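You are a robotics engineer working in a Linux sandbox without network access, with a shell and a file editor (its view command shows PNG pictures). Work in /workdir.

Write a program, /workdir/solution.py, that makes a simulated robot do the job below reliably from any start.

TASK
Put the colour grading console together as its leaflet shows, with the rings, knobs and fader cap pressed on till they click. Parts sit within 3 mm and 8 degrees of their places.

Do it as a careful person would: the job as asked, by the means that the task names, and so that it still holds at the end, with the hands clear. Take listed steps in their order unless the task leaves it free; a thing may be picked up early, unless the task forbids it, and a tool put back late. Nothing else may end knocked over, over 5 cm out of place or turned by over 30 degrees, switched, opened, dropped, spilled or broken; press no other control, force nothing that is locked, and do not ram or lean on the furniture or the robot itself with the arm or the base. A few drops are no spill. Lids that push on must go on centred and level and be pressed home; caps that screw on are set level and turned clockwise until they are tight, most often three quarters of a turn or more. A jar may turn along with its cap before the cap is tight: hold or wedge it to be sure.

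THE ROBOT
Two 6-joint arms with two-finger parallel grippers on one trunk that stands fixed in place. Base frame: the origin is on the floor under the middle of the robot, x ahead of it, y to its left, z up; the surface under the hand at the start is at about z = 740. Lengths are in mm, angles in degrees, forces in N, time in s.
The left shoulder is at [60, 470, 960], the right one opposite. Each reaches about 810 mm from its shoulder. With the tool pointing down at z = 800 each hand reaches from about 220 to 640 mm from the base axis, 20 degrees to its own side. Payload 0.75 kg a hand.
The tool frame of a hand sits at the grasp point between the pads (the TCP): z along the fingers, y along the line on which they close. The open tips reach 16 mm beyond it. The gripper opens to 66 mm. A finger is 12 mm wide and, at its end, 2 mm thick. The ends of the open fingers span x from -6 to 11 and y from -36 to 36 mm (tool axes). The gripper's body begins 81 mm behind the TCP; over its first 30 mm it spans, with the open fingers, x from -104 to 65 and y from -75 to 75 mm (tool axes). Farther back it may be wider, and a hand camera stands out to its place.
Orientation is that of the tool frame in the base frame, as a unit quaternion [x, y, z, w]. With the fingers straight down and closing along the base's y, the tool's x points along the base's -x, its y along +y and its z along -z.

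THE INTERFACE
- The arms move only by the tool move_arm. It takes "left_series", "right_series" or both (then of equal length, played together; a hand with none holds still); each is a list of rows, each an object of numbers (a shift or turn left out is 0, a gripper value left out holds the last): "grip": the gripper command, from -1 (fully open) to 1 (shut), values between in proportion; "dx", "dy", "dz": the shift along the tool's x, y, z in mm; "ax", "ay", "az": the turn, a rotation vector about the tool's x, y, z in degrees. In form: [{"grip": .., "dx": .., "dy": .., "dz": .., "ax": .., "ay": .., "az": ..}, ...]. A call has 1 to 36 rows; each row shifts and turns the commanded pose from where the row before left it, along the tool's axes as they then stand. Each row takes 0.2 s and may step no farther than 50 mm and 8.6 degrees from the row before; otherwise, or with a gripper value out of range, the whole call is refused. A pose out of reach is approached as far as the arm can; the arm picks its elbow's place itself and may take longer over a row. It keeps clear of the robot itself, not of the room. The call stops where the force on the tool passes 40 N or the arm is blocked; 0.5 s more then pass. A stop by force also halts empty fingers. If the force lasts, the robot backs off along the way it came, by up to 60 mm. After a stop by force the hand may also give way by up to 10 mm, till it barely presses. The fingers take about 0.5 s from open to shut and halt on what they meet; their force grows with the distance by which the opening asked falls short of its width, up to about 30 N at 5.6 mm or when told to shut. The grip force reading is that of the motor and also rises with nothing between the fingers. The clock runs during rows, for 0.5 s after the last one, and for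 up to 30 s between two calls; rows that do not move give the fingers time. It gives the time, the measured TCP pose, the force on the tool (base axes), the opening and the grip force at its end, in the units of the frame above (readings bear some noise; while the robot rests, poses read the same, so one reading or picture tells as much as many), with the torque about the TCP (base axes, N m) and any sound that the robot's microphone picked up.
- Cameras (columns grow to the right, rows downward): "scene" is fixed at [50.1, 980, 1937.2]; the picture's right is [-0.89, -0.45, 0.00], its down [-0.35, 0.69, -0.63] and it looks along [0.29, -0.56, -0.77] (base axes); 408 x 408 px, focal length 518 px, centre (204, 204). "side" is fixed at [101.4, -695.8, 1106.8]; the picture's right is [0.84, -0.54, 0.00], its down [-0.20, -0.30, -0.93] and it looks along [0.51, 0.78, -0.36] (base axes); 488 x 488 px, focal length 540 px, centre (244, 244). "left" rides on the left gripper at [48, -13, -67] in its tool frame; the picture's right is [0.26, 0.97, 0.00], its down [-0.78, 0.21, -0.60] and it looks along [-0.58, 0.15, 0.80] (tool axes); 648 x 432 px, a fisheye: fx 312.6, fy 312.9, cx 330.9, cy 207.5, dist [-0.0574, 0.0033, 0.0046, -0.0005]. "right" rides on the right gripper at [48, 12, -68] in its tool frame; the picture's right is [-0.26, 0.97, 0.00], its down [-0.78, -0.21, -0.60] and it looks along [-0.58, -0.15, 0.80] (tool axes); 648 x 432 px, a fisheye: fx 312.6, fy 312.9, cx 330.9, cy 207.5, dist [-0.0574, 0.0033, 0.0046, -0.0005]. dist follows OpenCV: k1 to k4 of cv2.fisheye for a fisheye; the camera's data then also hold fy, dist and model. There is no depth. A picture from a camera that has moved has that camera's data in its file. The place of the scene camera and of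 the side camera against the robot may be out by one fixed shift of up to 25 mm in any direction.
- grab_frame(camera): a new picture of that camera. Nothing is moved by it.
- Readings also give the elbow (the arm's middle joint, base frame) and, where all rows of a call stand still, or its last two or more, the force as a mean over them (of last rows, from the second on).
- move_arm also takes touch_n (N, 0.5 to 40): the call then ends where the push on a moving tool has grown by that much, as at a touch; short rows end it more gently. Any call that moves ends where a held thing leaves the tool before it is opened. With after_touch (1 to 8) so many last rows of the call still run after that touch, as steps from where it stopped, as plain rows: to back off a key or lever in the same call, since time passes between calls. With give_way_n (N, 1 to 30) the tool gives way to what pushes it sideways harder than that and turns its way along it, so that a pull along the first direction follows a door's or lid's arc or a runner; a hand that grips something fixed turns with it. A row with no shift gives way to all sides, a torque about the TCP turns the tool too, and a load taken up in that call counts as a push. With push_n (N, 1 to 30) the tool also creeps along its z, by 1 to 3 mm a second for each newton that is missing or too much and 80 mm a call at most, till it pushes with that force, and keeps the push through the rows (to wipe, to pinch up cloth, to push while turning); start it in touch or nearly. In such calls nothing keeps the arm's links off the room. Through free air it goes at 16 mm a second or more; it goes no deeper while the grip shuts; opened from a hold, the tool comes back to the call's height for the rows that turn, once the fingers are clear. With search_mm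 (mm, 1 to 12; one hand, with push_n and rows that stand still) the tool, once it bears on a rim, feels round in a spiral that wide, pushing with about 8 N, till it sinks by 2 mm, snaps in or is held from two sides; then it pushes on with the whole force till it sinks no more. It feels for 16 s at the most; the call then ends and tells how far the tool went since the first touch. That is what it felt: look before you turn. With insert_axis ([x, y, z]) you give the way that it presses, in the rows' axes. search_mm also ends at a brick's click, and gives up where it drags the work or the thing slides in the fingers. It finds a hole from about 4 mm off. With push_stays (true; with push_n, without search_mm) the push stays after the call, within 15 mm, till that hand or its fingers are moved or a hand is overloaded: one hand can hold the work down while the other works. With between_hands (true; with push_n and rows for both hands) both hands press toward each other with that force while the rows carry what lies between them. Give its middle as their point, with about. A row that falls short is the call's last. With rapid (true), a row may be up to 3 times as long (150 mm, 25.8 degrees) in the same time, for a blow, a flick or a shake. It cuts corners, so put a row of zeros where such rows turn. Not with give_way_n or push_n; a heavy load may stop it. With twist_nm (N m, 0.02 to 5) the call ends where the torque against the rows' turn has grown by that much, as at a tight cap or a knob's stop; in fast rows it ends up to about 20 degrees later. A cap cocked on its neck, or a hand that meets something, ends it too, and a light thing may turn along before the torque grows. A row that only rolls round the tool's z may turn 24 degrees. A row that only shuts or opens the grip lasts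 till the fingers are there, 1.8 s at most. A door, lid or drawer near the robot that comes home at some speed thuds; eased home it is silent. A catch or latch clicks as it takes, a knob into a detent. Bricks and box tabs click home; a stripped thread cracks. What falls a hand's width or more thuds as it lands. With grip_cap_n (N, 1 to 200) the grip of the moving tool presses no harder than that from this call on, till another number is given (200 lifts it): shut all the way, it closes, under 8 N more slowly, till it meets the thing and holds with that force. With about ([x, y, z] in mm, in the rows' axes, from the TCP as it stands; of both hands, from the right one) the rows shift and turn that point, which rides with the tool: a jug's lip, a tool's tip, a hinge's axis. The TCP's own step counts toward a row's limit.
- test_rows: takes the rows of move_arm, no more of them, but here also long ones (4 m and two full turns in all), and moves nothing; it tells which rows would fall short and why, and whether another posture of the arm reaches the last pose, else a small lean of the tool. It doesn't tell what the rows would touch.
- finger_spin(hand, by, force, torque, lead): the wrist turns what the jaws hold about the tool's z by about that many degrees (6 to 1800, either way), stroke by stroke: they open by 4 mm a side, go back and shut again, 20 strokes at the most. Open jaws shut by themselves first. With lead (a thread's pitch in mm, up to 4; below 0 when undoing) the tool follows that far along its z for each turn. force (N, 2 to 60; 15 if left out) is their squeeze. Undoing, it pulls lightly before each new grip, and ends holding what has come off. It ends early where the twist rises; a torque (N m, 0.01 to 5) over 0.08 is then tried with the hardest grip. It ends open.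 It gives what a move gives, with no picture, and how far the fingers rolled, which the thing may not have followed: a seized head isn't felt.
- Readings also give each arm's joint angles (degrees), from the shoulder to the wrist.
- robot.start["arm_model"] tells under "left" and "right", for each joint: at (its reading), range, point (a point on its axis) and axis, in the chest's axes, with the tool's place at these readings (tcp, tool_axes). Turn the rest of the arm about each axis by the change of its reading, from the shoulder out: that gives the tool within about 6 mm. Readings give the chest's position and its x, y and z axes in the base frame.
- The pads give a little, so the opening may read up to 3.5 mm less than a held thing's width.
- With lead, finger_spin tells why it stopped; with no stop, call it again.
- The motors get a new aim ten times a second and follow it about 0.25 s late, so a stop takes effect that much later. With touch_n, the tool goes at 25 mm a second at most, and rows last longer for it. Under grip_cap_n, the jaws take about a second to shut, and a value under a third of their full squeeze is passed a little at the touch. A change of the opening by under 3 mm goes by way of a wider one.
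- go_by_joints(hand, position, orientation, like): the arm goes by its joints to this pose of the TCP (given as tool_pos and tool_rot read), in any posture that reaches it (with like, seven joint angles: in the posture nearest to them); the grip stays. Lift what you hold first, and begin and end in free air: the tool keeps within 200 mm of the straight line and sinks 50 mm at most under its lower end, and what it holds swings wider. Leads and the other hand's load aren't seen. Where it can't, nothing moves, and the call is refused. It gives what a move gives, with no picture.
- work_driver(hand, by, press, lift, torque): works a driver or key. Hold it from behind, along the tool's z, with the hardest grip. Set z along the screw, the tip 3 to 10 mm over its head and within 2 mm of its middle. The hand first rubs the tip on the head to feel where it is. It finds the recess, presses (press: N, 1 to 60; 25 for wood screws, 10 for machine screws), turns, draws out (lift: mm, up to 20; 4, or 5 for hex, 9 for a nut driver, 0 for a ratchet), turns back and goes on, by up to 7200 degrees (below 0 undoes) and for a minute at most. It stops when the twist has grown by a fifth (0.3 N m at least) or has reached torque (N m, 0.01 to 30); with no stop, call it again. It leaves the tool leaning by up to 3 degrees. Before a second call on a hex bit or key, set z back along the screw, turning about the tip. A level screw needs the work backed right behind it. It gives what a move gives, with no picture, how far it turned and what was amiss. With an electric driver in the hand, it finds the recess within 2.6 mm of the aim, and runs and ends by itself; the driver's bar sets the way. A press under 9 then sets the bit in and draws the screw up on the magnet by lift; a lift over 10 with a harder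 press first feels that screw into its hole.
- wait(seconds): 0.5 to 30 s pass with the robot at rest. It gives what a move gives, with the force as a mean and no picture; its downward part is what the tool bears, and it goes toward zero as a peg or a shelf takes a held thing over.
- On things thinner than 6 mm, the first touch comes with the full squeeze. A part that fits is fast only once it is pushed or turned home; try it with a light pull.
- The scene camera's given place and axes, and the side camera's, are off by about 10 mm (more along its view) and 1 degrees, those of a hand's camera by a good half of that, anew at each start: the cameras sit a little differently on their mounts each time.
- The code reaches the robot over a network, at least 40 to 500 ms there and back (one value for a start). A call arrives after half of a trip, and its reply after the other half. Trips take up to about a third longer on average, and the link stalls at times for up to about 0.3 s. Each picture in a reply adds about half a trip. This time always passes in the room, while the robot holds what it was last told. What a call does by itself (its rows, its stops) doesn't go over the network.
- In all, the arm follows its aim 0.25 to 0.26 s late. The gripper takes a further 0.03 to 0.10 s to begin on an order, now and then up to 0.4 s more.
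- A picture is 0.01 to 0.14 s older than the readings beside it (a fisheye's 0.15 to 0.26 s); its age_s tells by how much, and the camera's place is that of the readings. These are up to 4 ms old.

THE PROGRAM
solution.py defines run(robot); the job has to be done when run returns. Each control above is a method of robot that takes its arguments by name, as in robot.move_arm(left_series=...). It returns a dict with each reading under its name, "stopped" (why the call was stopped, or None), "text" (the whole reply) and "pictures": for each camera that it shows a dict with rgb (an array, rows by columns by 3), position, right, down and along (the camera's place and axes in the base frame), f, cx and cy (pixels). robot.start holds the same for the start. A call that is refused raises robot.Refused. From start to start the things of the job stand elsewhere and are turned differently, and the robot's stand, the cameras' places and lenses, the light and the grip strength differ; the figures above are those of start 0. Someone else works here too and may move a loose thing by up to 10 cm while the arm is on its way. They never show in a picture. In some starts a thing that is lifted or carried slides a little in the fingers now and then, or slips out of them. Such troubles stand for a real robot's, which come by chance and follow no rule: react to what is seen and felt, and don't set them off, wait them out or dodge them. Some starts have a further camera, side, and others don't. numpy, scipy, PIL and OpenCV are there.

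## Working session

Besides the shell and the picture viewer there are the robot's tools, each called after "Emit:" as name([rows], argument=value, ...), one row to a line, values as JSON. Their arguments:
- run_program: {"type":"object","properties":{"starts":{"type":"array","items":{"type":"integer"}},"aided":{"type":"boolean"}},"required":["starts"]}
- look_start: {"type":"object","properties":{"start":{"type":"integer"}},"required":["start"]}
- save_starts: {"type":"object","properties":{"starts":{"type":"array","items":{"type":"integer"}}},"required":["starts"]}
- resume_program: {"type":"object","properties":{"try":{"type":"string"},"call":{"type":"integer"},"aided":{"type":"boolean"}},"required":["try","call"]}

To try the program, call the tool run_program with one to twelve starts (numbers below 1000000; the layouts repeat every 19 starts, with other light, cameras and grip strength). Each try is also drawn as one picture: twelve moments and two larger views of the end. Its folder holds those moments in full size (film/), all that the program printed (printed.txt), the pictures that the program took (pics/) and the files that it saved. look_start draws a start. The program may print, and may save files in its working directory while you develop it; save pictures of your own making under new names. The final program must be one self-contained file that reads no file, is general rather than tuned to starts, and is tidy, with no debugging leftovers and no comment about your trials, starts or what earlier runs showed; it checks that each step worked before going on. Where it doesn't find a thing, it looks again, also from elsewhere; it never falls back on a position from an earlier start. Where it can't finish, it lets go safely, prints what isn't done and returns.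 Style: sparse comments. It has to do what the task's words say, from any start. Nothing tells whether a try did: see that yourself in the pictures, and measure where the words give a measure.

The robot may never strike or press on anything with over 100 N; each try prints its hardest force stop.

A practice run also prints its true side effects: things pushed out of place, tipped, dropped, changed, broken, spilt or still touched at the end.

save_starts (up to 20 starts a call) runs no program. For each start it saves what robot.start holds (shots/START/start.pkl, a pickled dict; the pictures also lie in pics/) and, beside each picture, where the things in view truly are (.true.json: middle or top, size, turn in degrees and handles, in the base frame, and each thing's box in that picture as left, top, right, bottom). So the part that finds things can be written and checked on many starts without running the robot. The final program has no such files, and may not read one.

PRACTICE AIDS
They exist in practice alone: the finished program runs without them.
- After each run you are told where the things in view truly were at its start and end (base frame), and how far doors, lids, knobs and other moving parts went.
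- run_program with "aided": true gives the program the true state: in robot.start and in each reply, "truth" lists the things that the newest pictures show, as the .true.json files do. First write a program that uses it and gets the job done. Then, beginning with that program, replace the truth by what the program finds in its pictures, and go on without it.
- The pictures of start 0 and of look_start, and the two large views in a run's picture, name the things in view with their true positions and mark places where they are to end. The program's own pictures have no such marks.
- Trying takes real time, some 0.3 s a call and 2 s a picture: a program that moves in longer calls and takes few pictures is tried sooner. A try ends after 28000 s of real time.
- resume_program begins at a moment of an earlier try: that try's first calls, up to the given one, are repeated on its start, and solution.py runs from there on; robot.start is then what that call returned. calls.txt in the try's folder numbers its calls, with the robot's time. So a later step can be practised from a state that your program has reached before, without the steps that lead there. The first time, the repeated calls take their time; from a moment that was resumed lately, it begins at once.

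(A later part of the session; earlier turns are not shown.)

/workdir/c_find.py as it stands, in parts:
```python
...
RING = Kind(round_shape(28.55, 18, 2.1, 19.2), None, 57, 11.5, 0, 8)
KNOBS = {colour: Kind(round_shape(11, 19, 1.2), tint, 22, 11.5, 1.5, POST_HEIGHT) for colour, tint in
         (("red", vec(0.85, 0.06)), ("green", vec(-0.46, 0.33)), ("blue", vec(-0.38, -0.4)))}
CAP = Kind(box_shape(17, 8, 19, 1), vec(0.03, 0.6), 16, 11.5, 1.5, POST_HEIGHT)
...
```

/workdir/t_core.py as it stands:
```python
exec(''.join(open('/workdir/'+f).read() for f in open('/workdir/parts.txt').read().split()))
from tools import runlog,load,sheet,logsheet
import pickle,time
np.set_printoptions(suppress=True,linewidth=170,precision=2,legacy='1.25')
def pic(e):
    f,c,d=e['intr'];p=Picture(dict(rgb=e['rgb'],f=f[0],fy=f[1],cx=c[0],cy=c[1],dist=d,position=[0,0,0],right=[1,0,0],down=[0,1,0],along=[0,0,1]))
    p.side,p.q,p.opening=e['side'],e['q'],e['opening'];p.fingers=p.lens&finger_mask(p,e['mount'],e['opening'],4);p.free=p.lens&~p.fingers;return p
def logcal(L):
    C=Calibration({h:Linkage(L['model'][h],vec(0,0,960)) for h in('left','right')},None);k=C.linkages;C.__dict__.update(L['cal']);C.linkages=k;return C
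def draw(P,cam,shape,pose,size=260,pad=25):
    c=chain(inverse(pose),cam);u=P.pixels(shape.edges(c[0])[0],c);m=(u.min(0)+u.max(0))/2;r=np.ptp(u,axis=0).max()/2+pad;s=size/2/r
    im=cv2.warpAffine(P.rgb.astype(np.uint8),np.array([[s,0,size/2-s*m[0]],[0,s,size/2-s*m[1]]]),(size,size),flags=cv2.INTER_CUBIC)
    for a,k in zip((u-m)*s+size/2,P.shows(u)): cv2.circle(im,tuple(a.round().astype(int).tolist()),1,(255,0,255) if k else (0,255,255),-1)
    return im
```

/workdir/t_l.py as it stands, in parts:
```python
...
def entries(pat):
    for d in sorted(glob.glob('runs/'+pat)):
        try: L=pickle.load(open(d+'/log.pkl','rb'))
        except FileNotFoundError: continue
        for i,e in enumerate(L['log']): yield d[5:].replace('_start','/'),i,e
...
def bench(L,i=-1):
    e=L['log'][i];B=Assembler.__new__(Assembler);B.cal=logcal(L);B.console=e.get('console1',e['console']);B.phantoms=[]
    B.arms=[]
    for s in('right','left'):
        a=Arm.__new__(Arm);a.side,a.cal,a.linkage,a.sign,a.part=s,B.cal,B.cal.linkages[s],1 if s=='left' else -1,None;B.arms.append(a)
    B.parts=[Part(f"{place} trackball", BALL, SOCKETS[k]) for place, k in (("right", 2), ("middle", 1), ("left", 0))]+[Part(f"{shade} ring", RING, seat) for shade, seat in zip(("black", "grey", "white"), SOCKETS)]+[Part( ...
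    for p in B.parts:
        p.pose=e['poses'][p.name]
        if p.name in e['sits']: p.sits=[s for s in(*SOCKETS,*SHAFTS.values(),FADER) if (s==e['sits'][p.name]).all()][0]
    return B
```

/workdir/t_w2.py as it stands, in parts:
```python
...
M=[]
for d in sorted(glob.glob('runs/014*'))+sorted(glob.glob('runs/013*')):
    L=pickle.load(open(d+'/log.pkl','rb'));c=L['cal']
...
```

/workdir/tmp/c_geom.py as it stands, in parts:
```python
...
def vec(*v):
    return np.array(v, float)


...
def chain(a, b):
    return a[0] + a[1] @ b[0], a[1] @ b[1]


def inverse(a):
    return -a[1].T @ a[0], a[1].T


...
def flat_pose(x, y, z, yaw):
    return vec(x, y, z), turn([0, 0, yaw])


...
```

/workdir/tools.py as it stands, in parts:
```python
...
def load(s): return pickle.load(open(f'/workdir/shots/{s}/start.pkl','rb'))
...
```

```bash
cd /workdir && for f in runs/014*/out.txt; do echo ${f:5:12} $(grep reloc $f | awk '$4>17 || $4=="None" {printf "%s%s:%s ", $1,$2,$4}') $(grep -E ' con \[' $f | sed -E 's/\[ */[ /' | awk '($5>8||$5<-8||$6>8||$6<-8) {printf "CON%s:%s,%s ", $1,$5,$6}') $(grep ' held ' $f | sed -E 's/\[.*\]//' | awk '$5<0.33 {printf "%s:%s ", $2,$5}'); done; python - <<'E'
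from t_l import *
# true in-hand motion between consecutive held pictures, measured against the console in the same picture
for d in sorted(glob.glob('runs/014*')):
    L=pickle.load(open(d+'/log.pkl','rb'))['log'];out=[];mv=[];last={}
    for i,e in enumerate(L):
        T=e['truth'] or []
        for t in T:
            n=t['name']
            if n=='trackball': continue
            c=vec(*t['centre'])
            if n in last and c[2]<770 and last[n][2]<770 and np.linalg.norm(c-last[n])>8: mv.append((i,n[:9],(c-last[n]).tolist()))
            last[n]=c
        if e.get('held') is None or 'console1' not in e or 'ball' in e['part']: continue
        con=[t for t in T if 'case' in t['name']];w=e['part'].split();me=[t for t in T if w[0] in t['name'] and w[1] in t['name']]
        if not con or not me: continue
        k=[RING,CAP,KNOBS['red']][[x in e['part'] for x in('ring','cap','knob')].index(True)]
        tr=chain(inverse(flat_pose(*con[0]['centre'][:2],772,con[0]['yaw'])),(vec(*me[0]['centre']),np.eye(3)))[0]
        es=chain(inverse(e['console1']),chain(chain(chain(e['camera'],inverse(e['mount'])),e['held']),(k.shape.middle,np.eye(3))))[0]
        out.append((i,es-tr))
    a=np.array([o[1] for o in out]);print(d[5:],'mean',a.mean(0).round(1),'max',abs(a).max(0).round(1),mv)
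E
```

```text
014_start100 #87:0.00
014_start101
014_start102 172#24:17.6 404#57:18.3 #32:0.28
014_start103
014_start104 #16:0.00 #17:0.29 #30:0.00 #31:0.00 #32:0.29 #38:0.00 #39:0.00 #40:0.00 #73:0.00 #74:0.00 #75:0.00 #76:0.00
014_start105 85#12:None 236#36:23.6 381#64:30.1 543#86:37.8 665#101:58.4 #18:0.00 #19:0.00 #20:0.25 #32:0.00 #33:0.00 #34:0.00 #39:0.00 #40:0.31 #67:0.00 #68:0.00 #69:0.00 #70:0.00 #71:0.00 #72:0.00 #78:0.00 #79:0.00 #89:0.00 #90:0.00 #99:0.00 #100:0.00
014_start106 #83:0.00
014_start107 419#61:18.5
014_start108 #54:0.17 #55:0.19
014_start109 343#59:17.8 504#82:None
014_start110 440#62:None
014_start111
014_start100 mean [ 0.2  0.4 -0.1] max [1.  0.8 2.8] [(0, 'brass thu', [-60.0, 0.0, 0.0]), (1, 'brass thu', [60.0, 0.0, 0.0]), (3, 'brass thu', [-60.0, 0.0, 0.0]), (4, 'brass thu', [60.0, 0.0, 0.0]), (4, 'brass thu', [-60.0, 0.0, 0.0]), (5, 'brass thu', [60.0, 0.0, 0.0]), (6, 'brass thu', [-60.0, 0.0, 0.0]), (6, 'white gui', [58.0, 0.0, 0.0]), (6, 'brass thu', [60.0, 0.0, 0.0]), (7, 'brass thu', [-60.0, 0.0, 0.0]), (7, 'white gui', [-58.0, 0.0, 0.0]), (7, 'white gui', [58.0, 0.0, 0.0]), (7, 'brass thu', [60.0, 0.0, 0.0]), (8, 'brass thu', [-60.0, 0.0, 0.0]), (8, 'white gui', [-58.0, 0.0, 0.0]), (8, 'white gui', [58.0, 0.0, 0.0]), (8, 'brass thu', [60.0, 0.0, 0.0]), (9, 'brass thu', [-60.0, 0.0, 0.0]), (9, 'white gui', [-58.0, 0.0, 0.0]), (9, 'white gui', [58.0, 0.0, 0.0]), (9, 'brass thu', [60.0, 0.0, 0.0]), (10, 'brass thu', [-60.0, 0.0, 0.0]), (10, 'white gui', [-58.0, 0.0, 0.0]), (10, 'white gui', [58.0, 0.0, 0.0]), (10, 'brass thu', [60.0, 0.0, 0.0]), (11, 'brass thu', [-60.0, 0.0, 0.0]), (11, 'white gui', [-58.0, 0.0, 0.0]), (11, 'white gui', [58.0, 0.0, 0.0]), (11, 'brass thu', [60.0, 0.0, 0.0]), (12, 'brass thu', [-60.0, 0.0, 0.0]), (12, 'white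 gui', [-58.0, 0.0, 0.0]), (12, 'white gui', [58.0, 0.0, 0.0]), (12, 'brass thu', [60.0, 0.0, 0.0]), (13, 'brass thu', [-60.0, 0.0, 0.0]), (13, 'white gui', [-58.0, 0.0, 0.0]), (13, 'white gui', [58.0, 0.0, 0.0]), (13, 'brass thu', [60.0, 0.0, 0.0]), (14, 'brass thu', [-60.0, 0.0, 0.0]), (14, 'white gui', [-58.0, 0.0, 0.0]), (14, 'white gui', [58.0, 0.0, 0.0]), (14, 'brass thu', [60.0, 0.0, 0.0]), (15, 'brass thu', [-60.0, 0.0, 0.0]), (15, 'white gui', [-58.0, 0.0, 0.0]), (15, 'white gui', [58.0, 0.0, 0.0]), (15, 'brass thu', [60.0, 0.0, 0.0]), (16, 'brass thu', [-60.0, 0.0, 0.0]), (16, 'white gui', [-58.0, 0.0, 0.0]), (16, 'white gui', [58.0, 0.0, 0.0]), (16, 'brass thu', [60.0, 0.0, 0.0]), (17, 'brass thu', [-60.0, 0.0, 0.0]), (17, 'white gui', [-58.0, 0.0, 0.0]), (17, 'white gui', [58.0, 0.0, 0.0]), (17, 'brass thu', [60.0, 0.0, 0.0]), (21, 'brass thu', [-60.0, 0.0, 0.0]), (22, 'brass thu', [60.0, 0.0, 0.0]), (22, 'brass thu', [-60.0, 0.0, 0.0]), (23, 'brass thu', [60.0, 0.0, 0.0]), (23, 'brass thu', [-60.0, 0.0, 0.0]), (24, 'white gui', [-58.0, 0.0, 0.0]), (24, 'white gui', [58.0, 0.0, 0.0]), (24, 'brass thu', [60.0, 0.0, 0.0]), (25, 'brass thu', [-60.0, 0.0, 0.0]), (25, 'white gui', [-58.0, 0.0, 0.0]), (25, 'white gui', [58.0, 0.0, 0.0]), (25, 'brass thu', [60.0, 0.0, 0.0]), (26, 'brass thu', [-60.0, 0.0, 0.0]), (26, 'white gui', [-58.0, 0.0, 0.0]), (26, 'white gui', [58.0, 0.0, 0.0]), (26, 'brass thu', [60.0, 0.0, 0.0]), (27, 'brass thu', [-60.0, 0.0, 0.0]), (27, 'white gui', [-58.0, 0.0, 0.0]), (27, 'white gui', [58.0, 0.0, 0.0]), (27, 'brass thu', [60.0, 0.0, 0.0]), (28, 'brass thu', [-60.0, 0.0, 0.0]), (28, 'white gui', [-58.0, 0.0, 0.0]), (28, 'white gui', [58.0, 0.0, 0.0]), (28, 'brass thu', [60.0, 0.0, 0.0]), (29, 'brass thu', [-60.0, 0.0, 0.0]), (29, 'white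 gui', [-58.0, 0.0, 0.0]), (29, 'white gui', [58.0, 0.0, 0.0]), (29, 'brass thu', [60.0, 0.0, 0.0]), (30, 'brass thu', [-60.0, 0.0, 0.0]), (30, 'white gui', [-58.0, 0.0, 0.0]), (30, 'white gui', [58.0, 0.0, 0.0]), (30, 'brass thu', [60.0, 0.0, 0.0]), (31, 'brass thu', [-60.0, 0.0, 0.0]), (31, 'white gui', [-58.0, 0.0, 0.0]), (31, 'white gui', [58.0, 0.0, 0.0]), (31, 'brass thu', [60.0, 0.0, 0.0]), (32, 'brass thu', [-60.0, 0.0, 0.0]), (32, 'white gui', [-58.0, 0.0, 0.0]), (32, 'white gui', [58.0, 0.0, 0.0]), (32, 'brass thu', [60.0, 0.0, 0.0]), (33, 'brass thu', [-60.0, 0.0, 0.0]), (33, 'white gui', [-58.0, 0.0, 0.0]), (33, 'white gui', [58.0, 0.0, 0.0]), (33, 'brass thu', [60.0, 0.0, 0.0]), (34, 'brass thu', [-60.0, 0.0, 0.0]), (34, 'white gui', [-58.0, 0.0, 0.0]), (34, 'white gui', [58.0, 0.0, 0.0]), (34, 'brass thu', [60.0, 0.0, 0.0]), (35, 'brass thu', [-60.0, 0.0, 0.0]), (35, 'white gui', [-58.0, 0.0, 0.0]), (35, 'white gui', [58.0, 0.0, 0.0]), (35, 'brass thu', [60.0, 0.0, 0.0]), (36, 'steel spr', [-64.0, 0.0, 0.0]), (36, 'brass thu', [-60.0, 0.0, 0.0]), (37, 'brass thu', [60.0, 0.0, 0.0]), (37, 'brass thu', [-60.0, 0.0, 0.0]), (38, 'brass thu', [60.0, 0.0, 0.0]), (38, 'white gui', [-58.0, 0.0, 0.0]), (38, 'white gui', [58.0, 0.0, 0.0]), (39, 'steel spr', [64.0, 0.0, 0.0]), (39, 'steel spr', [-64.0, 0.0, 0.0]), (39, 'brass thu', [-60.0, 0.0, 0.0]), (40, 'brass thu', [60.0, 0.0, 0.0]), (40, 'steel spr', [64.0, 0.0, 0.0]), (40, 'steel spr', [-64.0, 0.0, 0.0]), (40, 'brass thu', [-60.0, 0.0, 0.0]), (41, 'brass thu', [60.0, 0.0, 0.0]), (41, 'steel spr', [64.0, 0.0, 0.0]), (41, 'steel spr', [-64.0, 0.0, 0.0]), (41, 'brass thu', [-60.0, 0.0, 0.0]), (45, 'brass thu', [60.0, 0.0, 0.0]), (45, 'white gui', [-58.0, 0.0, 0.0]), (45, 'white gui', [58.0, 0.0, 0.0]), (46, 'brass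 thu', [-60.0, 0.0, 0.0]), (46, 'brass thu', [60.0, 0.0, 0.0]), (46, 'white gui', [-58.0, 0.0, 0.0]), (46, 'white gui', [58.0, 0.0, 0.0]), (47, 'brass thu', [-60.0, 0.0, 0.0]), (47, 'brass thu', [60.0, 0.0, 0.0]), (47, 'white gui', [-58.0, 0.0, 0.0]), (47, 'white gui', [58.0, 0.0, 0.0]), (48, 'brass thu', [-60.0, 0.0, 0.0]), (49, 'brass thu', [60.0, 0.0, 0.0]), (50, 'brass thu', [-60.0, 0.0, 0.0]), (51, 'brass thu', [60.0, 0.0, 0.0]), (51, 'brass thu', [-60.0, 0.0, 0.0]), (52, 'brass thu', [60.0, 0.0, 0.0]), (52, 'brass thu', [-60.0, 0.0, 0.0]), (53, 'brass thu', [60.0, 0.0, 0.0]), (53, 'brass thu', [-60.0, 0.0, 0.0]), (54, 'brass thu', [60.0, 0.0, 0.0]), (54, 'brass thu', [-60.0, 0.0, 0.0]), (55, 'brass thu', [60.0, 0.0, 0.0]), (55, 'brass thu', [-60.0, 0.0, 0.0]), (56, 'brass thu', [60.0, 0.0, 0.0]), (56, 'brass thu', [-60.0, 0.0, 0.0]), (57, 'white gui', [-58.0, 0.0, 0.0]), (57, 'white gui', [58.0, 0.0, 0.0]), (57, 'brass thu', [60.0, 0.0, 0.0]), (58, 'brass thu', [-60.0, 0.0, 0.0]), (58, 'white gui', [-58.0, 0.0, 0.0]), (58, 'white gui', [58.0, 0.0, 0.0]), (58, 'brass thu', [60.0, 0.0, 0.0]), (59, 'brass thu', [-60.0, 0.0, 0.0]), (59, 'white gui', [-58.0, 0.0, 0.0]), (59, 'white gui', [58.0, 0.0, 0.0]), (59, 'brass thu', [60.0, 0.0, 0.0]), (60, 'brass thu', [-60.0, 0.0, 0.0]), (60, 'white gui', [-58.0, 0.0, 0.0]), (60, 'white gui', [58.0, 0.0, 0.0]), (60, 'brass thu', [60.0, 0.0, 0.0]), (61, 'brass thu', [-60.0, 0.0, 0.0]), (61, 'white gui', [-58.0, 0.0, 0.0]), (61, 'white gui', [58.0, 0.0, 0.0]), (61, 'brass thu', [60.0, 0.0, 0.0]), (62, 'brass thu', [-60.0, 0.0, 0.0]), (62, 'white gui', [-58.0, 0.0, 0.0]), (62, 'white gui', [58.0, 0.0, 0.0]), (62, 'brass thu', [60.0, 0.0, 0.0]), (63, 'brass thu', [-60.0, 0.0, 0.0]), (63, 'white gui', [-58.0, 0.0, 0.0]), (63, 'white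 gui', [58.0, 0.0, 0.0]), (63, 'brass thu', [60.0, 0.0, 0.0]), (64, 'brass thu', [-60.0, 0.0, 0.0]), (64, 'white gui', [-58.0, 0.0, 0.0]), (64, 'white gui', [58.0, 0.0, 0.0]), (64, 'brass thu', [60.0, 0.0, 0.0]), (65, 'brass thu', [-60.0, 0.0, 0.0]), (65, 'white gui', [-58.0, 0.0, 0.0]), (65, 'white gui', [58.0, 0.0, 0.0]), (65, 'brass thu', [60.0, 0.0, 0.0]), (66, 'brass thu', [-60.0, 0.0, 0.0]), (66, 'white gui', [-58.0, 0.0, 0.0]), (66, 'white gui', [58.0, 0.0, 0.0]), (66, 'brass thu', [60.0, 0.0, 0.0]), (73, 'white gui', [-58.0, 0.0, 0.0]), (73, 'brass thu', [-60.0, 0.0, 0.0]), (73, 'white gui', [58.0, 0.0, 0.0]), (73, 'brass thu', [60.0, 0.0, 0.0]), (74, 'white gui', [-58.0, 0.0, 0.0]), (74, 'brass thu', [-60.0, 0.0, 0.0]), (74, 'white gui', [58.0, 0.0, 0.0]), (74, 'brass thu', [60.0, 0.0, 0.0]), (75, 'white gui', [-58.0, 0.0, 0.0]), (75, 'brass thu', [-60.0, 0.0, 0.0]), (75, 'white gui', [58.0, 0.0, 0.0]), (75, 'brass thu', [60.0, 0.0, 0.0]), (76, 'white gui', [-58.0, 0.0, 0.0]), (76, 'brass thu', [-60.0, 0.0, 0.0]), (76, 'white gui', [58.0, 0.0, 0.0]), (76, 'brass thu', [60.0, 0.0, 0.0]), (80, 'brass thu', [-60.0, 0.0, 0.0]), (81, 'brass thu', [60.0, 0.0, 0.0]), (81, 'brass thu', [-60.0, 0.0, 0.0]), (82, 'brass thu', [60.0, 0.0, 0.0]), (82, 'brass thu', [-60.0, 0.0, 0.0]), (83, 'brass thu', [60.0, 0.0, 0.0]), (83, 'brass thu', [-60.0, 0.0, 0.0]), (84, 'brass thu', [60.0, 0.0, 0.0]), (84, 'brass thu', [-60.0, 0.0, 0.0]), (85, 'white gui', [-58.0, 0.0, 0.0]), (85, 'white gui', [58.0, 0.0, 0.0]), (85, 'brass thu', [60.0, 0.0, 0.0]), (86, 'brass thu', [-60.0, 0.0, 0.0]), (86, 'white gui', [-58.0, 0.0, 0.0]), (86, 'white gui', [58.0, 0.0, 0.0]), (86, 'brass thu', [60.0, 0.0, 0.0]), (87, 'brass thu', [-60.0, 0.0, 0.0]), (87, 'white gui', [-58.0, 0.0, 0.0]), (87, 'white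 gui', [58.0, 0.0, 0.0]), (87, 'brass thu', [60.0, 0.0, 0.0]), (88, 'brass thu', [-60.0, 0.0, 0.0]), (88, 'white gui', [-58.0, 0.0, 0.0]), (88, 'white gui', [58.0, 0.0, 0.0]), (88, 'brass thu', [60.0, 0.0, 0.0]), (92, 'brass thu', [-60.0, 0.0, 0.0]), (93, 'brass thu', [60.0, 0.0, 0.0]), (93, 'brass thu', [-60.0, 0.0, 0.0]), (94, 'brass thu', [60.0, 0.0, 0.0]), (94, 'brass thu', [-60.0, 0.0, 0.0]), (95, 'white gui', [-58.0, 0.0, 0.0]), (95, 'white gui', [58.0, 0.0, 0.0]), (95, 'brass thu', [60.0, 0.0, 0.0]), (96, 'brass thu', [-60.0, 0.0, 0.0])]
014_start101 mean [-0.3  0.2 -0. ] max [1.3 1.7 2. ] [(0, 'brass thu', [60.0, 0.0, 0.0]), (1, 'brass thu', [-60.0, 0.0, 0.0]), (1, 'brass thu', [60.0, 0.0, 0.0]), (2, 'brass thu', [-60.0, 0.0, 0.0]), (2, 'brass thu', [60.0, 0.0, 0.0]), (3, 'brass thu', [-60.0, 0.0, 0.0]), (3, 'brass thu', [60.0, 0.0, 0.0]), (4, 'brass thu', [-60.0, 0.0, 0.0]), (4, 'brass thu', [60.0, 0.0, 0.0]), (5, 'brass thu', [-60.0, 0.0, 0.0]), (5, 'brass thu', [60.0, 0.0, 0.0]), (6, 'brass thu', [-60.0, 0.0, 0.0]), (6, 'white gui', [58.0, 0.0, 0.0]), (6, 'brass thu', [60.0, 0.0, 0.0]), (7, 'white gui', [-58.0, 0.0, 0.0]), (7, 'brass thu', [-60.0, 0.0, 0.0]), (7, 'white gui', [58.0, 0.0, 0.0]), (7, 'brass thu', [60.0, 0.0, 0.0]), (8, 'white gui', [-58.0, 0.0, 0.0]), (8, 'brass thu', [-60.0, 0.0, 0.0]), (8, 'white gui', [58.0, 0.0, 0.0]), (8, 'brass thu', [60.0, 0.0, 0.0]), (9, 'white gui', [-58.0, 0.0, 0.0]), (9, 'brass thu', [-60.0, 0.0, 0.0]), (9, 'white gui', [58.0, 0.0, 0.0]), (9, 'brass thu', [60.0, 0.0, 0.0]), (10, 'white gui', [-58.0, 0.0, 0.0]), (10, 'brass thu', [-60.0, 0.0, 0.0]), (10, 'white gui', [58.0, 0.0, 0.0]), (10, 'brass thu', [60.0, 0.0, 0.0]), (11, 'white gui', [-58.0, 0.0, 0.0]), (11, 'brass thu', [-60.0, 0.0, 0.0]), (11, 'white gui', [58.0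, 0.0, 0.0]), (11, 'brass thu', [60.0, 0.0, 0.0]), (12, 'white gui', [-58.0, 0.0, 0.0]), (12, 'brass thu', [-60.0, 0.0, 0.0]), (12, 'white gui', [58.0, 0.0, 0.0]), (12, 'brass thu', [60.0, 0.0, 0.0]), (13, 'white gui', [-58.0, 0.0, 0.0]), (13, 'brass thu', [-60.0, 0.0, 0.0]), (13, 'white gui', [58.0, 0.0, 0.0]), (13, 'brass thu', [60.0, 0.0, 0.0]), (14, 'white gui', [-58.0, 0.0, 0.0]), (14, 'brass thu', [-60.0, 0.0, 0.0]), (14, 'white gui', [58.0, 0.0, 0.0]), (14, 'brass thu', [60.0, 0.0, 0.0]), (15, 'white gui', [-58.0, 0.0, 0.0]), (15, 'brass thu', [-60.0, 0.0, 0.0]), (15, 'white gui', [58.0, 0.0, 0.0]), (15, 'brass thu', [60.0, 0.0, 0.0]), (16, 'white gui', [-58.0, 0.0, 0.0]), (16, 'brass thu', [-60.0, 0.0, 0.0]), (16, 'white gui', [58.0, 0.0, 0.0]), (16, 'brass thu', [60.0, 0.0, 0.0]), (17, 'white gui', [-58.0, 0.0, 0.0]), (17, 'brass thu', [-60.0, 0.0, 0.0]), (17, 'white gui', [58.0, 0.0, 0.0]), (17, 'brass thu', [60.0, 0.0, 0.0]), (21, 'brass thu', [-60.0, 0.0, 0.0]), (21, 'brass thu', [60.0, 0.0, 0.0]), (21, 'white gui', [-58.0, 0.0, 0.0]), (22, 'brass thu', [-60.0, 0.0, 0.0]), (22, 'brass thu', [60.0, 0.0, 0.0]), (23, 'brass thu', [-60.0, 0.0, 0.0]), (23, 'brass thu', [60.0, 0.0, 0.0]), (23, 'white gui', [58.0, 0.0, 0.0]), (24, 'white gui', [-58.0, 0.0, 0.0]), (24, 'brass thu', [-60.0, 0.0, 0.0]), (24, 'white gui', [58.0, 0.0, 0.0]), (25, 'white gui', [-58.0, 0.0, 0.0]), (25, 'white gui', [58.0, 0.0, 0.0]), (26, 'white gui', [-58.0, 0.0, 0.0]), (26, 'white gui', [58.0, 0.0, 0.0]), (27, 'white gui', [-58.0, 0.0, 0.0]), (27, 'white gui', [58.0, 0.0, 0.0]), (27, 'brass thu', [60.0, 0.0, 0.0]), (28, 'white gui', [-58.0, 0.0, 0.0]), (28, 'brass thu', [-60.0, 0.0, 0.0]), (28, 'white gui', [58.0, 0.0, 0.0]), (28, 'brass thu', [60.0, 0.0, 0.0]), (29, 'white gui', [-58.0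, 0.0, 0.0]), (29, 'brass thu', [-60.0, 0.0, 0.0]), (29, 'white gui', [58.0, 0.0, 0.0]), (29, 'brass thu', [60.0, 0.0, 0.0]), (30, 'white gui', [-58.0, 0.0, 0.0]), (30, 'brass thu', [-60.0, 0.0, 0.0]), (30, 'white gui', [58.0, 0.0, 0.0]), (30, 'brass thu', [60.0, 0.0, 0.0]), (31, 'white gui', [-58.0, 0.0, 0.0]), (31, 'brass thu', [-60.0, 0.0, 0.0]), (31, 'white gui', [58.0, 0.0, 0.0]), (31, 'brass thu', [60.0, 0.0, 0.0]), (32, 'white gui', [-58.0, 0.0, 0.0]), (32, 'brass thu', [-60.0, 0.0, 0.0]), (32, 'white gui', [58.0, 0.0, 0.0]), (32, 'brass thu', [60.0, 0.0, 0.0]), (33, 'white gui', [-58.0, 0.0, 0.0]), (33, 'brass thu', [-60.0, 0.0, 0.0]), (33, 'white gui', [58.0, 0.0, 0.0]), (33, 'brass thu', [60.0, 0.0, 0.0]), (34, 'white gui', [-58.0, 0.0, 0.0]), (34, 'brass thu', [-60.0, 0.0, 0.0]), (34, 'white gui', [58.0, 0.0, 0.0]), (34, 'brass thu', [60.0, 0.0, 0.0]), (35, 'white gui', [-58.0, 0.0, 0.0]), (35, 'brass thu', [-60.0, 0.0, 0.0]), (35, 'white gui', [58.0, 0.0, 0.0]), (35, 'brass thu', [60.0, 0.0, 0.0]), (36, 'white gui', [-58.0, 0.0, 0.0]), (36, 'brass thu', [-60.0, 0.0, 0.0]), (36, 'white gui', [58.0, 0.0, 0.0]), (36, 'brass thu', [60.0, 0.0, 0.0]), (37, 'white gui', [-58.0, 0.0, 0.0]), (37, 'brass thu', [-60.0, 0.0, 0.0]), (37, 'white gui', [58.0, 0.0, 0.0]), (37, 'brass thu', [60.0, 0.0, 0.0]), (38, 'steel spr', [-64.0, 0.0, 0.0]), (38, 'brass thu', [-60.0, 0.0, 0.0]), (39, 'brass thu', [60.0, 0.0, 0.0]), (39, 'brass thu', [-60.0, 0.0, 0.0]), (40, 'brass thu', [60.0, 0.0, 0.0]), (40, 'white gui', [-58.0, 0.0, 0.0]), (40, 'white gui', [58.0, 0.0, 0.0]), (41, 'steel spr', [64.0, 0.0, 0.0]), (41, 'steel spr', [-64.0, 0.0, 0.0]), (41, 'brass thu', [-60.0, 0.0, 0.0]), (42, 'brass thu', [60.0, 0.0, 0.0]), (42, 'steel spr', [64.0, 0.0, 0.0]), (42, 'steel spr', [-64.0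, 0.0, 0.0]), (42, 'brass thu', [-60.0, 0.0, 0.0]), (43, 'brass thu', [60.0, 0.0, 0.0]), (43, 'steel spr', [64.0, 0.0, 0.0]), (43, 'steel spr', [-64.0, 0.0, 0.0]), (43, 'brass thu', [-60.0, 0.0, 0.0]), (47, 'brass thu', [60.0, 0.0, 0.0]), (47, 'white gui', [-58.0, 0.0, 0.0]), (47, 'white gui', [58.0, 0.0, 0.0]), (48, 'brass thu', [-60.0, 0.0, 0.0]), (48, 'brass thu', [60.0, 0.0, 0.0]), (48, 'white gui', [-58.0, 0.0, 0.0]), (48, 'white gui', [58.0, 0.0, 0.0]), (49, 'brass thu', [-60.0, 0.0, 0.0]), (49, 'brass thu', [60.0, 0.0, 0.0]), (49, 'white gui', [-58.0, 0.0, 0.0]), (49, 'white gui', [58.0, 0.0, 0.0]), (50, 'brass thu', [-60.0, 0.0, 0.0]), (50, 'brass thu', [60.0, 0.0, 0.0]), (51, 'brass thu', [-60.0, 0.0, 0.0]), (51, 'brass thu', [60.0, 0.0, 0.0]), (52, 'brass thu', [-60.0, 0.0, 0.0]), (52, 'brass thu', [60.0, 0.0, 0.0]), (53, 'brass thu', [-60.0, 0.0, 0.0]), (54, 'brass thu', [60.0, 0.0, 0.0]), (54, 'brass thu', [-60.0, 0.0, 0.0]), (55, 'brass thu', [60.0, 0.0, 0.0]), (55, 'brass thu', [-60.0, 0.0, 0.0]), (56, 'brass thu', [60.0, 0.0, 0.0]), (57, 'brass thu', [-60.0, 0.0, 0.0]), (57, 'brass thu', [60.0, 0.0, 0.0]), (58, 'brass thu', [-60.0, 0.0, 0.0]), (58, 'brass thu', [60.0, 0.0, 0.0]), (59, 'white gui', [-58.0, 0.0, 0.0]), (59, 'brass thu', [-60.0, 0.0, 0.0]), (59, 'white gui', [58.0, 0.0, 0.0]), (59, 'brass thu', [60.0, 0.0, 0.0]), (60, 'white gui', [-58.0, 0.0, 0.0]), (60, 'brass thu', [-60.0, 0.0, 0.0]), (60, 'white gui', [58.0, 0.0, 0.0]), (60, 'brass thu', [60.0, 0.0, 0.0]), (61, 'white gui', [-58.0, 0.0, 0.0]), (61, 'brass thu', [-60.0, 0.0, 0.0]), (61, 'white gui', [58.0, 0.0, 0.0]), (61, 'brass thu', [60.0, 0.0, 0.0]), (62, 'white gui', [-58.0, 0.0, 0.0]), (62, 'brass thu', [-60.0, 0.0, 0.0]), (62, 'white gui', [58.0, 0.0, 0.0]), (62, 'brass thu', [60.0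, 0.0, 0.0]), (63, 'white gui', [-58.0, 0.0, 0.0]), (63, 'brass thu', [-60.0, 0.0, 0.0]), (63, 'white gui', [58.0, 0.0, 0.0]), (63, 'brass thu', [60.0, 0.0, 0.0]), (64, 'white gui', [-58.0, 0.0, 0.0]), (64, 'brass thu', [-60.0, 0.0, 0.0]), (64, 'white gui', [58.0, 0.0, 0.0]), (64, 'brass thu', [60.0, 0.0, 0.0]), (65, 'white gui', [-58.0, 0.0, 0.0]), (65, 'brass thu', [-60.0, 0.0, 0.0]), (65, 'white gui', [58.0, 0.0, 0.0]), (65, 'brass thu', [60.0, 0.0, 0.0]), (66, 'white gui', [-58.0, 0.0, 0.0]), (66, 'brass thu', [-60.0, 0.0, 0.0]), (66, 'white gui', [58.0, 0.0, 0.0]), (66, 'brass thu', [60.0, 0.0, 0.0]), (67, 'white gui', [-58.0, 0.0, 0.0]), (67, 'brass thu', [-60.0, 0.0, 0.0]), (67, 'white gui', [58.0, 0.0, 0.0]), (67, 'brass thu', [60.0, 0.0, 0.0]), (68, 'white gui', [-58.0, 0.0, 0.0]), (68, 'brass thu', [-60.0, 0.0, 0.0]), (68, 'white gui', [58.0, 0.0, 0.0]), (68, 'brass thu', [60.0, 0.0, 0.0]), (69, 'white gui', [-58.0, 0.0, 0.0]), (69, 'brass thu', [-60.0, 0.0, 0.0]), (69, 'white gui', [58.0, 0.0, 0.0]), (69, 'brass thu', [60.0, 0.0, 0.0]), (70, 'white gui', [-58.0, 0.0, 0.0]), (70, 'brass thu', [-60.0, 0.0, 0.0]), (70, 'white gui', [58.0, 0.0, 0.0]), (70, 'brass thu', [60.0, 0.0, 0.0]), (71, 'white gui', [-58.0, 0.0, 0.0]), (71, 'brass thu', [-60.0, 0.0, 0.0]), (71, 'white gui', [58.0, 0.0, 0.0]), (71, 'brass thu', [60.0, 0.0, 0.0]), (72, 'white gui', [-58.0, 0.0, 0.0]), (72, 'brass thu', [-60.0, 0.0, 0.0]), (72, 'white gui', [58.0, 0.0, 0.0]), (72, 'brass thu', [60.0, 0.0, 0.0]), (73, 'white gui', [-58.0, 0.0, 0.0]), (73, 'brass thu', [-60.0, 0.0, 0.0]), (73, 'white gui', [58.0, 0.0, 0.0]), (73, 'brass thu', [60.0, 0.0, 0.0]), (74, 'white gui', [-58.0, 0.0, 0.0]), (74, 'brass thu', [-60.0, 0.0, 0.0]), (74, 'white gui', [58.0, 0.0, 0.0]), (74, 'brass thu', [60.0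, 0.0, 0.0]), (75, 'white gui', [-58.0, 0.0, 0.0]), (75, 'brass thu', [-60.0, 0.0, 0.0]), (75, 'white gui', [58.0, 0.0, 0.0]), (75, 'brass thu', [60.0, 0.0, 0.0]), (76, 'white gui', [-58.0, 0.0, 0.0]), (76, 'brass thu', [-60.0, 0.0, 0.0]), (76, 'white gui', [58.0, 0.0, 0.0]), (76, 'brass thu', [60.0, 0.0, 0.0]), (77, 'white gui', [-58.0, 0.0, 0.0]), (77, 'brass thu', [-60.0, 0.0, 0.0]), (77, 'white gui', [58.0, 0.0, 0.0]), (77, 'brass thu', [60.0, 0.0, 0.0]), (78, 'white gui', [-58.0, 0.0, 0.0]), (78, 'brass thu', [-60.0, 0.0, 0.0]), (78, 'white gui', [58.0, 0.0, 0.0]), (78, 'brass thu', [60.0, 0.0, 0.0]), (79, 'white gui', [-58.0, 0.0, 0.0]), (79, 'brass thu', [-60.0, 0.0, 0.0]), (79, 'white gui', [58.0, 0.0, 0.0]), (79, 'brass thu', [60.0, 0.0, 0.0]), (80, 'white gui', [-58.0, 0.0, 0.0]), (80, 'brass thu', [-60.0, 0.0, 0.0]), (80, 'white gui', [58.0, 0.0, 0.0]), (80, 'brass thu', [60.0, 0.0, 0.0]), (81, 'brass thu', [-60.0, 0.0, 0.0]), (84, 'brass thu', [60.0, 0.0, 0.0]), (84, 'brass thu', [-60.0, 0.0, 0.0]), (85, 'brass thu', [60.0, 0.0, 0.0]), (85, 'brass thu', [-60.0, 0.0, 0.0]), (86, 'brass thu', [60.0, 0.0, 0.0]), (86, 'brass thu', [-60.0, 0.0, 0.0]), (87, 'white gui', [-58.0, 0.0, 0.0]), (87, 'white gui', [58.0, 0.0, 0.0]), (87, 'brass thu', [60.0, 0.0, 0.0]), (88, 'brass thu', [-60.0, 0.0, 0.0])]
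< truncated lines 15-23 >
...'steel spr', [64.0, 0.0, 0.0]), (49, 'brass thu', [60.0, 0.0, 0.0]), (49, 'brass thu', [-60.0, 0.0, 0.0]), (49, 'white gui', [58.0, 0.0, 0.0]), (50, 'brass thu', [60.0, 0.0, 0.0]), (50, 'brass thu', [-60.0, 0.0, 0.0]), (51, 'brass thu', [60.0, 0.0, 0.0]), (51, 'brass thu', [-60.0, 0.0, 0.0]), (52, 'brass thu', [60.0, 0.0, 0.0]), (52, 'brass thu', [-60.0, 0.0, 0.0]), (53, 'brass thu', [60.0, 0.0, 0.0]), (53, 'brass thu', [-60.0, 0.0, 0.0]), (54, 'brass thu', [60.0, 0.0, 0.0]), (54, 'brass thu', [-60.0, 0.0, 0.0]), (55, 'brass thu', [60.0, 0.0, 0.0]), (55, 'brass thu', [-60.0, 0.0, 0.0]), (56, 'brass thu', [60.0, 0.0, 0.0]), (56, 'brass thu', [-60.0, 0.0, 0.0]), (57, 'brass thu', [60.0, 0.0, 0.0]), (57, 'brass thu', [-60.0, 0.0, 0.0]), (58, 'brass thu', [60.0, 0.0, 0.0]), (58, 'brass thu', [-60.0, 0.0, 0.0]), (59, 'brass thu', [60.0, 0.0, 0.0]), (59, 'brass thu', [-60.0, 0.0, 0.0]), (60, 'brass thu', [60.0, 0.0, 0.0]), (60, 'brass thu', [-60.0, 0.0, 0.0]), (61, 'brass thu', [60.0, 0.0, 0.0]), (61, 'brass thu', [-60.0, 0.0, 0.0]), (62, 'red trim ', [67.0, -18.0, 0.0]), (62, 'white gui', [-58.0, 0.0, 0.0]), (62, 'white gui', [58.0, 0.0, 0.0]), (62, 'brass thu', [60.0, 0.0, 0.0]), (63, 'brass thu', [-60.0, 0.0, 0.0]), (63, 'white gui', [-58.0, 0.0, 0.0]), (63, 'white gui', [58.0, 0.0, 0.0]), (63, 'brass thu', [60.0, 0.0, 0.0]), (64, 'brass thu', [-60.0, 0.0, 0.0]), (64, 'white gui', [-58.0, 0.0, 0.0]), (64, 'white gui', [58.0, 0.0, 0.0]), (64, 'brass thu', [60.0, 0.0, 0.0]), (65, 'brass thu', [-60.0, 0.0, 0.0]), (65, 'white gui', [-58.0, 0.0, 0.0]), (65, 'white gui', [58.0, 0.0, 0.0]), (65, 'brass thu', [60.0, 0.0, 0.0]), (66, 'brass thu', [-60.0, 0.0, 0.0]), (66, 'white gui', [-58.0, 0.0, 0.0]), (66, 'white gui', [58.0, 0.0, 0.0]), (66, 'brass thu',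 [60.0, 0.0, 0.0]), (67, 'brass thu', [-60.0, 0.0, 0.0]), (67, 'white gui', [-58.0, 0.0, 0.0]), (67, 'white gui', [58.0, 0.0, 0.0]), (67, 'brass thu', [60.0, 0.0, 0.0]), (68, 'brass thu', [-60.0, 0.0, 0.0]), (68, 'white gui', [-58.0, 0.0, 0.0]), (68, 'white gui', [58.0, 0.0, 0.0]), (68, 'brass thu', [60.0, 0.0, 0.0]), (69, 'brass thu', [-60.0, 0.0, 0.0]), (69, 'white gui', [-58.0, 0.0, 0.0]), (69, 'white gui', [58.0, 0.0, 0.0]), (69, 'brass thu', [60.0, 0.0, 0.0]), (70, 'brass thu', [-60.0, 0.0, 0.0]), (70, 'white gui', [-58.0, 0.0, 0.0]), (70, 'white gui', [58.0, 0.0, 0.0]), (70, 'brass thu', [60.0, 0.0, 0.0]), (71, 'brass thu', [-60.0, 0.0, 0.0]), (71, 'white gui', [-58.0, 0.0, 0.0]), (71, 'white gui', [58.0, 0.0, 0.0]), (71, 'brass thu', [60.0, 0.0, 0.0]), (72, 'brass thu', [-60.0, 0.0, 0.0]), (72, 'white gui', [-58.0, 0.0, 0.0]), (72, 'white gui', [58.0, 0.0, 0.0]), (72, 'brass thu', [60.0, 0.0, 0.0]), (73, 'brass thu', [-60.0, 0.0, 0.0]), (73, 'white gui', [-58.0, 0.0, 0.0]), (73, 'white gui', [58.0, 0.0, 0.0]), (73, 'brass thu', [60.0, 0.0, 0.0]), (74, 'brass thu', [-60.0, 0.0, 0.0]), (74, 'white gui', [-58.0, 0.0, 0.0]), (74, 'white gui', [58.0, 0.0, 0.0]), (74, 'brass thu', [60.0, 0.0, 0.0]), (82, 'brass thu', [-60.0, 0.0, 0.0]), (82, 'white gui', [-58.0, 0.0, 0.0]), (82, 'white gui', [58.0, 0.0, 0.0]), (82, 'brass thu', [60.0, 0.0, 0.0]), (83, 'white gui', [-58.0, 0.0, 0.0]), (83, 'brass thu', [-60.0, 0.0, 0.0]), (83, 'white gui', [58.0, 0.0, 0.0]), (83, 'brass thu', [60.0, 0.0, 0.0]), (84, 'white gui', [-58.0, 0.0, 0.0]), (84, 'brass thu', [-60.0, 0.0, 0.0]), (84, 'white gui', [58.0, 0.0, 0.0]), (84, 'brass thu', [60.0, 0.0, 0.0]), (85, 'white gui', [-58.0, 0.0, 0.0]), (85, 'brass thu', [-60.0, 0.0, 0.0]), (85, 'white gui', [58.0, 0.0, 0.0]), (85, 'brass thu',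 [60.0, 0.0, 0.0]), (89, 'brass thu', [-60.0, 0.0, 0.0]), (90, 'brass thu', [60.0, 0.0, 0.0]), (90, 'brass thu', [-60.0, 0.0, 0.0]), (91, 'brass thu', [60.0, 0.0, 0.0]), (91, 'brass thu', [-60.0, 0.0, 0.0])]
014_start111 mean [-0.1  0.6  0.3] max [0.8 1.4 1.3] [(0, 'brass thu', [-60.0, 0.0, 0.0]), (1, 'brass thu', [60.0, 0.0, 0.0]), (3, 'brass thu', [-60.0, 0.0, 0.0]), (4, 'brass thu', [60.0, 0.0, 0.0]), (4, 'brass thu', [-60.0, 0.0, 0.0]), (5, 'brass thu', [60.0, 0.0, 0.0]), (6, 'brass thu', [-60.0, 0.0, 0.0]), (6, 'white gui', [58.0, 0.0, 0.0]), (6, 'brass thu', [60.0, 0.0, 0.0]), (7, 'brass thu', [-60.0, 0.0, 0.0]), (7, 'white gui', [-58.0, 0.0, 0.0]), (7, 'white gui', [58.0, 0.0, 0.0]), (7, 'brass thu', [60.0, 0.0, 0.0]), (8, 'brass thu', [-60.0, 0.0, 0.0]), (8, 'white gui', [-58.0, 0.0, 0.0]), (8, 'white gui', [58.0, 0.0, 0.0]), (8, 'brass thu', [60.0, 0.0, 0.0]), (9, 'brass thu', [-60.0, 0.0, 0.0]), (9, 'white gui', [-58.0, 0.0, 0.0]), (9, 'white gui', [58.0, 0.0, 0.0]), (9, 'brass thu', [60.0, 0.0, 0.0]), (10, 'brass thu', [-60.0, 0.0, 0.0]), (10, 'white gui', [-58.0, 0.0, 0.0]), (10, 'white gui', [58.0, 0.0, 0.0]), (10, 'brass thu', [60.0, 0.0, 0.0]), (11, 'brass thu', [-60.0, 0.0, 0.0]), (11, 'white gui', [-58.0, 0.0, 0.0]), (11, 'white gui', [58.0, 0.0, 0.0]), (11, 'brass thu', [60.0, 0.0, 0.0]), (12, 'brass thu', [-60.0, 0.0, 0.0]), (12, 'white gui', [-58.0, 0.0, 0.0]), (12, 'white gui', [58.0, 0.0, 0.0]), (12, 'brass thu', [60.0, 0.0, 0.0]), (13, 'brass thu', [-60.0, 0.0, 0.0]), (13, 'white gui', [-58.0, 0.0, 0.0]), (13, 'white gui', [58.0, 0.0, 0.0]), (13, 'brass thu', [60.0, 0.0, 0.0]), (14, 'brass thu', [-60.0, 0.0, 0.0]), (14, 'white gui', [-58.0, 0.0, 0.0]), (14, 'white gui', [58.0, 0.0, 0.0]), (14, 'brass thu', [60.0, 0.0, 0.0]), (15, 'brass thu', [-60.0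, 0.0, 0.0]), (15, 'white gui', [-58.0, 0.0, 0.0]), (15, 'white gui', [58.0, 0.0, 0.0]), (15, 'brass thu', [60.0, 0.0, 0.0]), (16, 'brass thu', [-60.0, 0.0, 0.0]), (16, 'white gui', [-58.0, 0.0, 0.0]), (16, 'white gui', [58.0, 0.0, 0.0]), (16, 'brass thu', [60.0, 0.0, 0.0]), (17, 'brass thu', [-60.0, 0.0, 0.0]), (17, 'white gui', [-58.0, 0.0, 0.0]), (17, 'white gui', [58.0, 0.0, 0.0]), (17, 'brass thu', [60.0, 0.0, 0.0]), (21, 'brass thu', [-60.0, 0.0, 0.0]), (22, 'brass thu', [60.0, 0.0, 0.0]), (22, 'brass thu', [-60.0, 0.0, 0.0]), (23, 'brass thu', [60.0, 0.0, 0.0]), (23, 'brass thu', [-60.0, 0.0, 0.0]), (27, 'brass thu', [60.0, 0.0, 0.0]), (27, 'brass thu', [-60.0, 0.0, 0.0]), (28, 'brass thu', [60.0, 0.0, 0.0]), (28, 'brass thu', [-60.0, 0.0, 0.0]), (29, 'brass thu', [60.0, 0.0, 0.0]), (29, 'brass thu', [-60.0, 0.0, 0.0]), (30, 'white gui', [-58.0, 0.0, 0.0]), (30, 'white gui', [58.0, 0.0, 0.0]), (30, 'brass thu', [60.0, 0.0, 0.0]), (31, 'white gui', [-58.0, 0.0, 0.0]), (31, 'brass thu', [-60.0, 0.0, 0.0]), (31, 'white gui', [58.0, 0.0, 0.0]), (31, 'brass thu', [60.0, 0.0, 0.0]), (32, 'white gui', [-58.0, 0.0, 0.0]), (32, 'brass thu', [-60.0, 0.0, 0.0]), (32, 'white gui', [58.0, 0.0, 0.0]), (32, 'brass thu', [60.0, 0.0, 0.0]), (33, 'white gui', [-58.0, 0.0, 0.0]), (33, 'brass thu', [-60.0, 0.0, 0.0]), (33, 'white gui', [58.0, 0.0, 0.0]), (33, 'brass thu', [60.0, 0.0, 0.0]), (34, 'white gui', [-58.0, 0.0, 0.0]), (34, 'brass thu', [-60.0, 0.0, 0.0]), (34, 'white gui', [58.0, 0.0, 0.0]), (34, 'brass thu', [60.0, 0.0, 0.0]), (35, 'white gui', [-58.0, 0.0, 0.0]), (35, 'brass thu', [-60.0, 0.0, 0.0]), (35, 'white gui', [58.0, 0.0, 0.0]), (35, 'brass thu', [60.0, 0.0, 0.0]), (36, 'steel spr', [-64.0, 0.0, 0.0]), (36, 'brass thu', [-60.0, 0.0, 0.0]), (37, 'brass thu', [60.0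, 0.0, 0.0]), (37, 'brass thu', [-60.0, 0.0, 0.0]), (38, 'brass thu', [60.0, 0.0, 0.0]), (38, 'white gui', [-58.0, 0.0, 0.0]), (38, 'white gui', [58.0, 0.0, 0.0]), (39, 'steel spr', [64.0, 0.0, 0.0]), (39, 'steel spr', [-64.0, 0.0, 0.0]), (39, 'brass thu', [-60.0, 0.0, 0.0]), (40, 'brass thu', [60.0, 0.0, 0.0]), (40, 'steel spr', [64.0, 0.0, 0.0]), (40, 'steel spr', [-64.0, 0.0, 0.0]), (40, 'brass thu', [-60.0, 0.0, 0.0]), (41, 'brass thu', [60.0, 0.0, 0.0]), (41, 'steel spr', [64.0, 0.0, 0.0]), (41, 'steel spr', [-64.0, 0.0, 0.0]), (41, 'brass thu', [-60.0, 0.0, 0.0]), (45, 'brass thu', [60.0, 0.0, 0.0]), (45, 'white gui', [-58.0, 0.0, 0.0]), (45, 'white gui', [58.0, 0.0, 0.0]), (46, 'brass thu', [-60.0, 0.0, 0.0]), (46, 'brass thu', [60.0, 0.0, 0.0]), (46, 'white gui', [-58.0, 0.0, 0.0]), (46, 'white gui', [58.0, 0.0, 0.0]), (47, 'brass thu', [-60.0, 0.0, 0.0]), (47, 'brass thu', [60.0, 0.0, 0.0]), (47, 'white gui', [-58.0, 0.0, 0.0]), (47, 'white gui', [58.0, 0.0, 0.0]), (48, 'brass thu', [-60.0, 0.0, 0.0]), (49, 'brass thu', [60.0, 0.0, 0.0]), (49, 'brass thu', [-60.0, 0.0, 0.0]), (50, 'brass thu', [60.0, 0.0, 0.0]), (50, 'brass thu', [-60.0, 0.0, 0.0]), (51, 'brass thu', [60.0, 0.0, 0.0]), (51, 'brass thu', [-60.0, 0.0, 0.0]), (52, 'brass thu', [60.0, 0.0, 0.0]), (52, 'brass thu', [-60.0, 0.0, 0.0]), (53, 'brass thu', [60.0, 0.0, 0.0]), (53, 'brass thu', [-60.0, 0.0, 0.0]), (54, 'brass thu', [60.0, 0.0, 0.0]), (54, 'brass thu', [-60.0, 0.0, 0.0]), (55, 'brass thu', [60.0, 0.0, 0.0]), (55, 'brass thu', [-60.0, 0.0, 0.0]), (56, 'brass thu', [60.0, 0.0, 0.0]), (56, 'brass thu', [-60.0, 0.0, 0.0]), (57, 'brass thu', [60.0, 0.0, 0.0]), (57, 'brass thu', [-60.0, 0.0, 0.0]), (58, 'brass thu', [60.0, 0.0, 0.0]), (58, 'brass thu', [-60.0, 0.0, 0.0]), (59, 'white gui', [-58.0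, 0.0, 0.0]), (59, 'white gui', [58.0, 0.0, 0.0]), (59, 'brass thu', [60.0, 0.0, 0.0]), (60, 'white gui', [-58.0, 0.0, 0.0]), (60, 'brass thu', [-60.0, 0.0, 0.0]), (60, 'white gui', [58.0, 0.0, 0.0]), (60, 'brass thu', [60.0, 0.0, 0.0]), (61, 'white gui', [-58.0, 0.0, 0.0]), (61, 'brass thu', [-60.0, 0.0, 0.0]), (61, 'white gui', [58.0, 0.0, 0.0]), (61, 'brass thu', [60.0, 0.0, 0.0]), (62, 'white gui', [-58.0, 0.0, 0.0]), (62, 'brass thu', [-60.0, 0.0, 0.0]), (62, 'white gui', [58.0, 0.0, 0.0]), (62, 'brass thu', [60.0, 0.0, 0.0]), (63, 'white gui', [-58.0, 0.0, 0.0]), (63, 'brass thu', [-60.0, 0.0, 0.0]), (63, 'white gui', [58.0, 0.0, 0.0]), (63, 'brass thu', [60.0, 0.0, 0.0]), (64, 'white gui', [-58.0, 0.0, 0.0]), (64, 'brass thu', [-60.0, 0.0, 0.0]), (64, 'white gui', [58.0, 0.0, 0.0]), (64, 'brass thu', [60.0, 0.0, 0.0]), (65, 'white gui', [-58.0, 0.0, 0.0]), (65, 'brass thu', [-60.0, 0.0, 0.0]), (65, 'white gui', [58.0, 0.0, 0.0]), (65, 'brass thu', [60.0, 0.0, 0.0]), (66, 'white gui', [-58.0, 0.0, 0.0]), (66, 'brass thu', [-60.0, 0.0, 0.0]), (66, 'white gui', [58.0, 0.0, 0.0]), (66, 'brass thu', [60.0, 0.0, 0.0]), (67, 'white gui', [-58.0, 0.0, 0.0]), (67, 'brass thu', [-60.0, 0.0, 0.0]), (67, 'white gui', [58.0, 0.0, 0.0]), (67, 'brass thu', [60.0, 0.0, 0.0]), (68, 'white gui', [-58.0, 0.0, 0.0]), (68, 'brass thu', [-60.0, 0.0, 0.0]), (68, 'white gui', [58.0, 0.0, 0.0]), (68, 'brass thu', [60.0, 0.0, 0.0]), (78, 'brass thu', [-60.0, 0.0, 0.0]), (79, 'brass thu', [60.0, 0.0, 0.0]), (79, 'brass thu', [-60.0, 0.0, 0.0]), (80, 'brass thu', [60.0, 0.0, 0.0]), (80, 'brass thu', [-60.0, 0.0, 0.0]), (81, 'brass thu', [60.0, 0.0, 0.0]), (81, 'brass thu', [-60.0, 0.0, 0.0])]
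```

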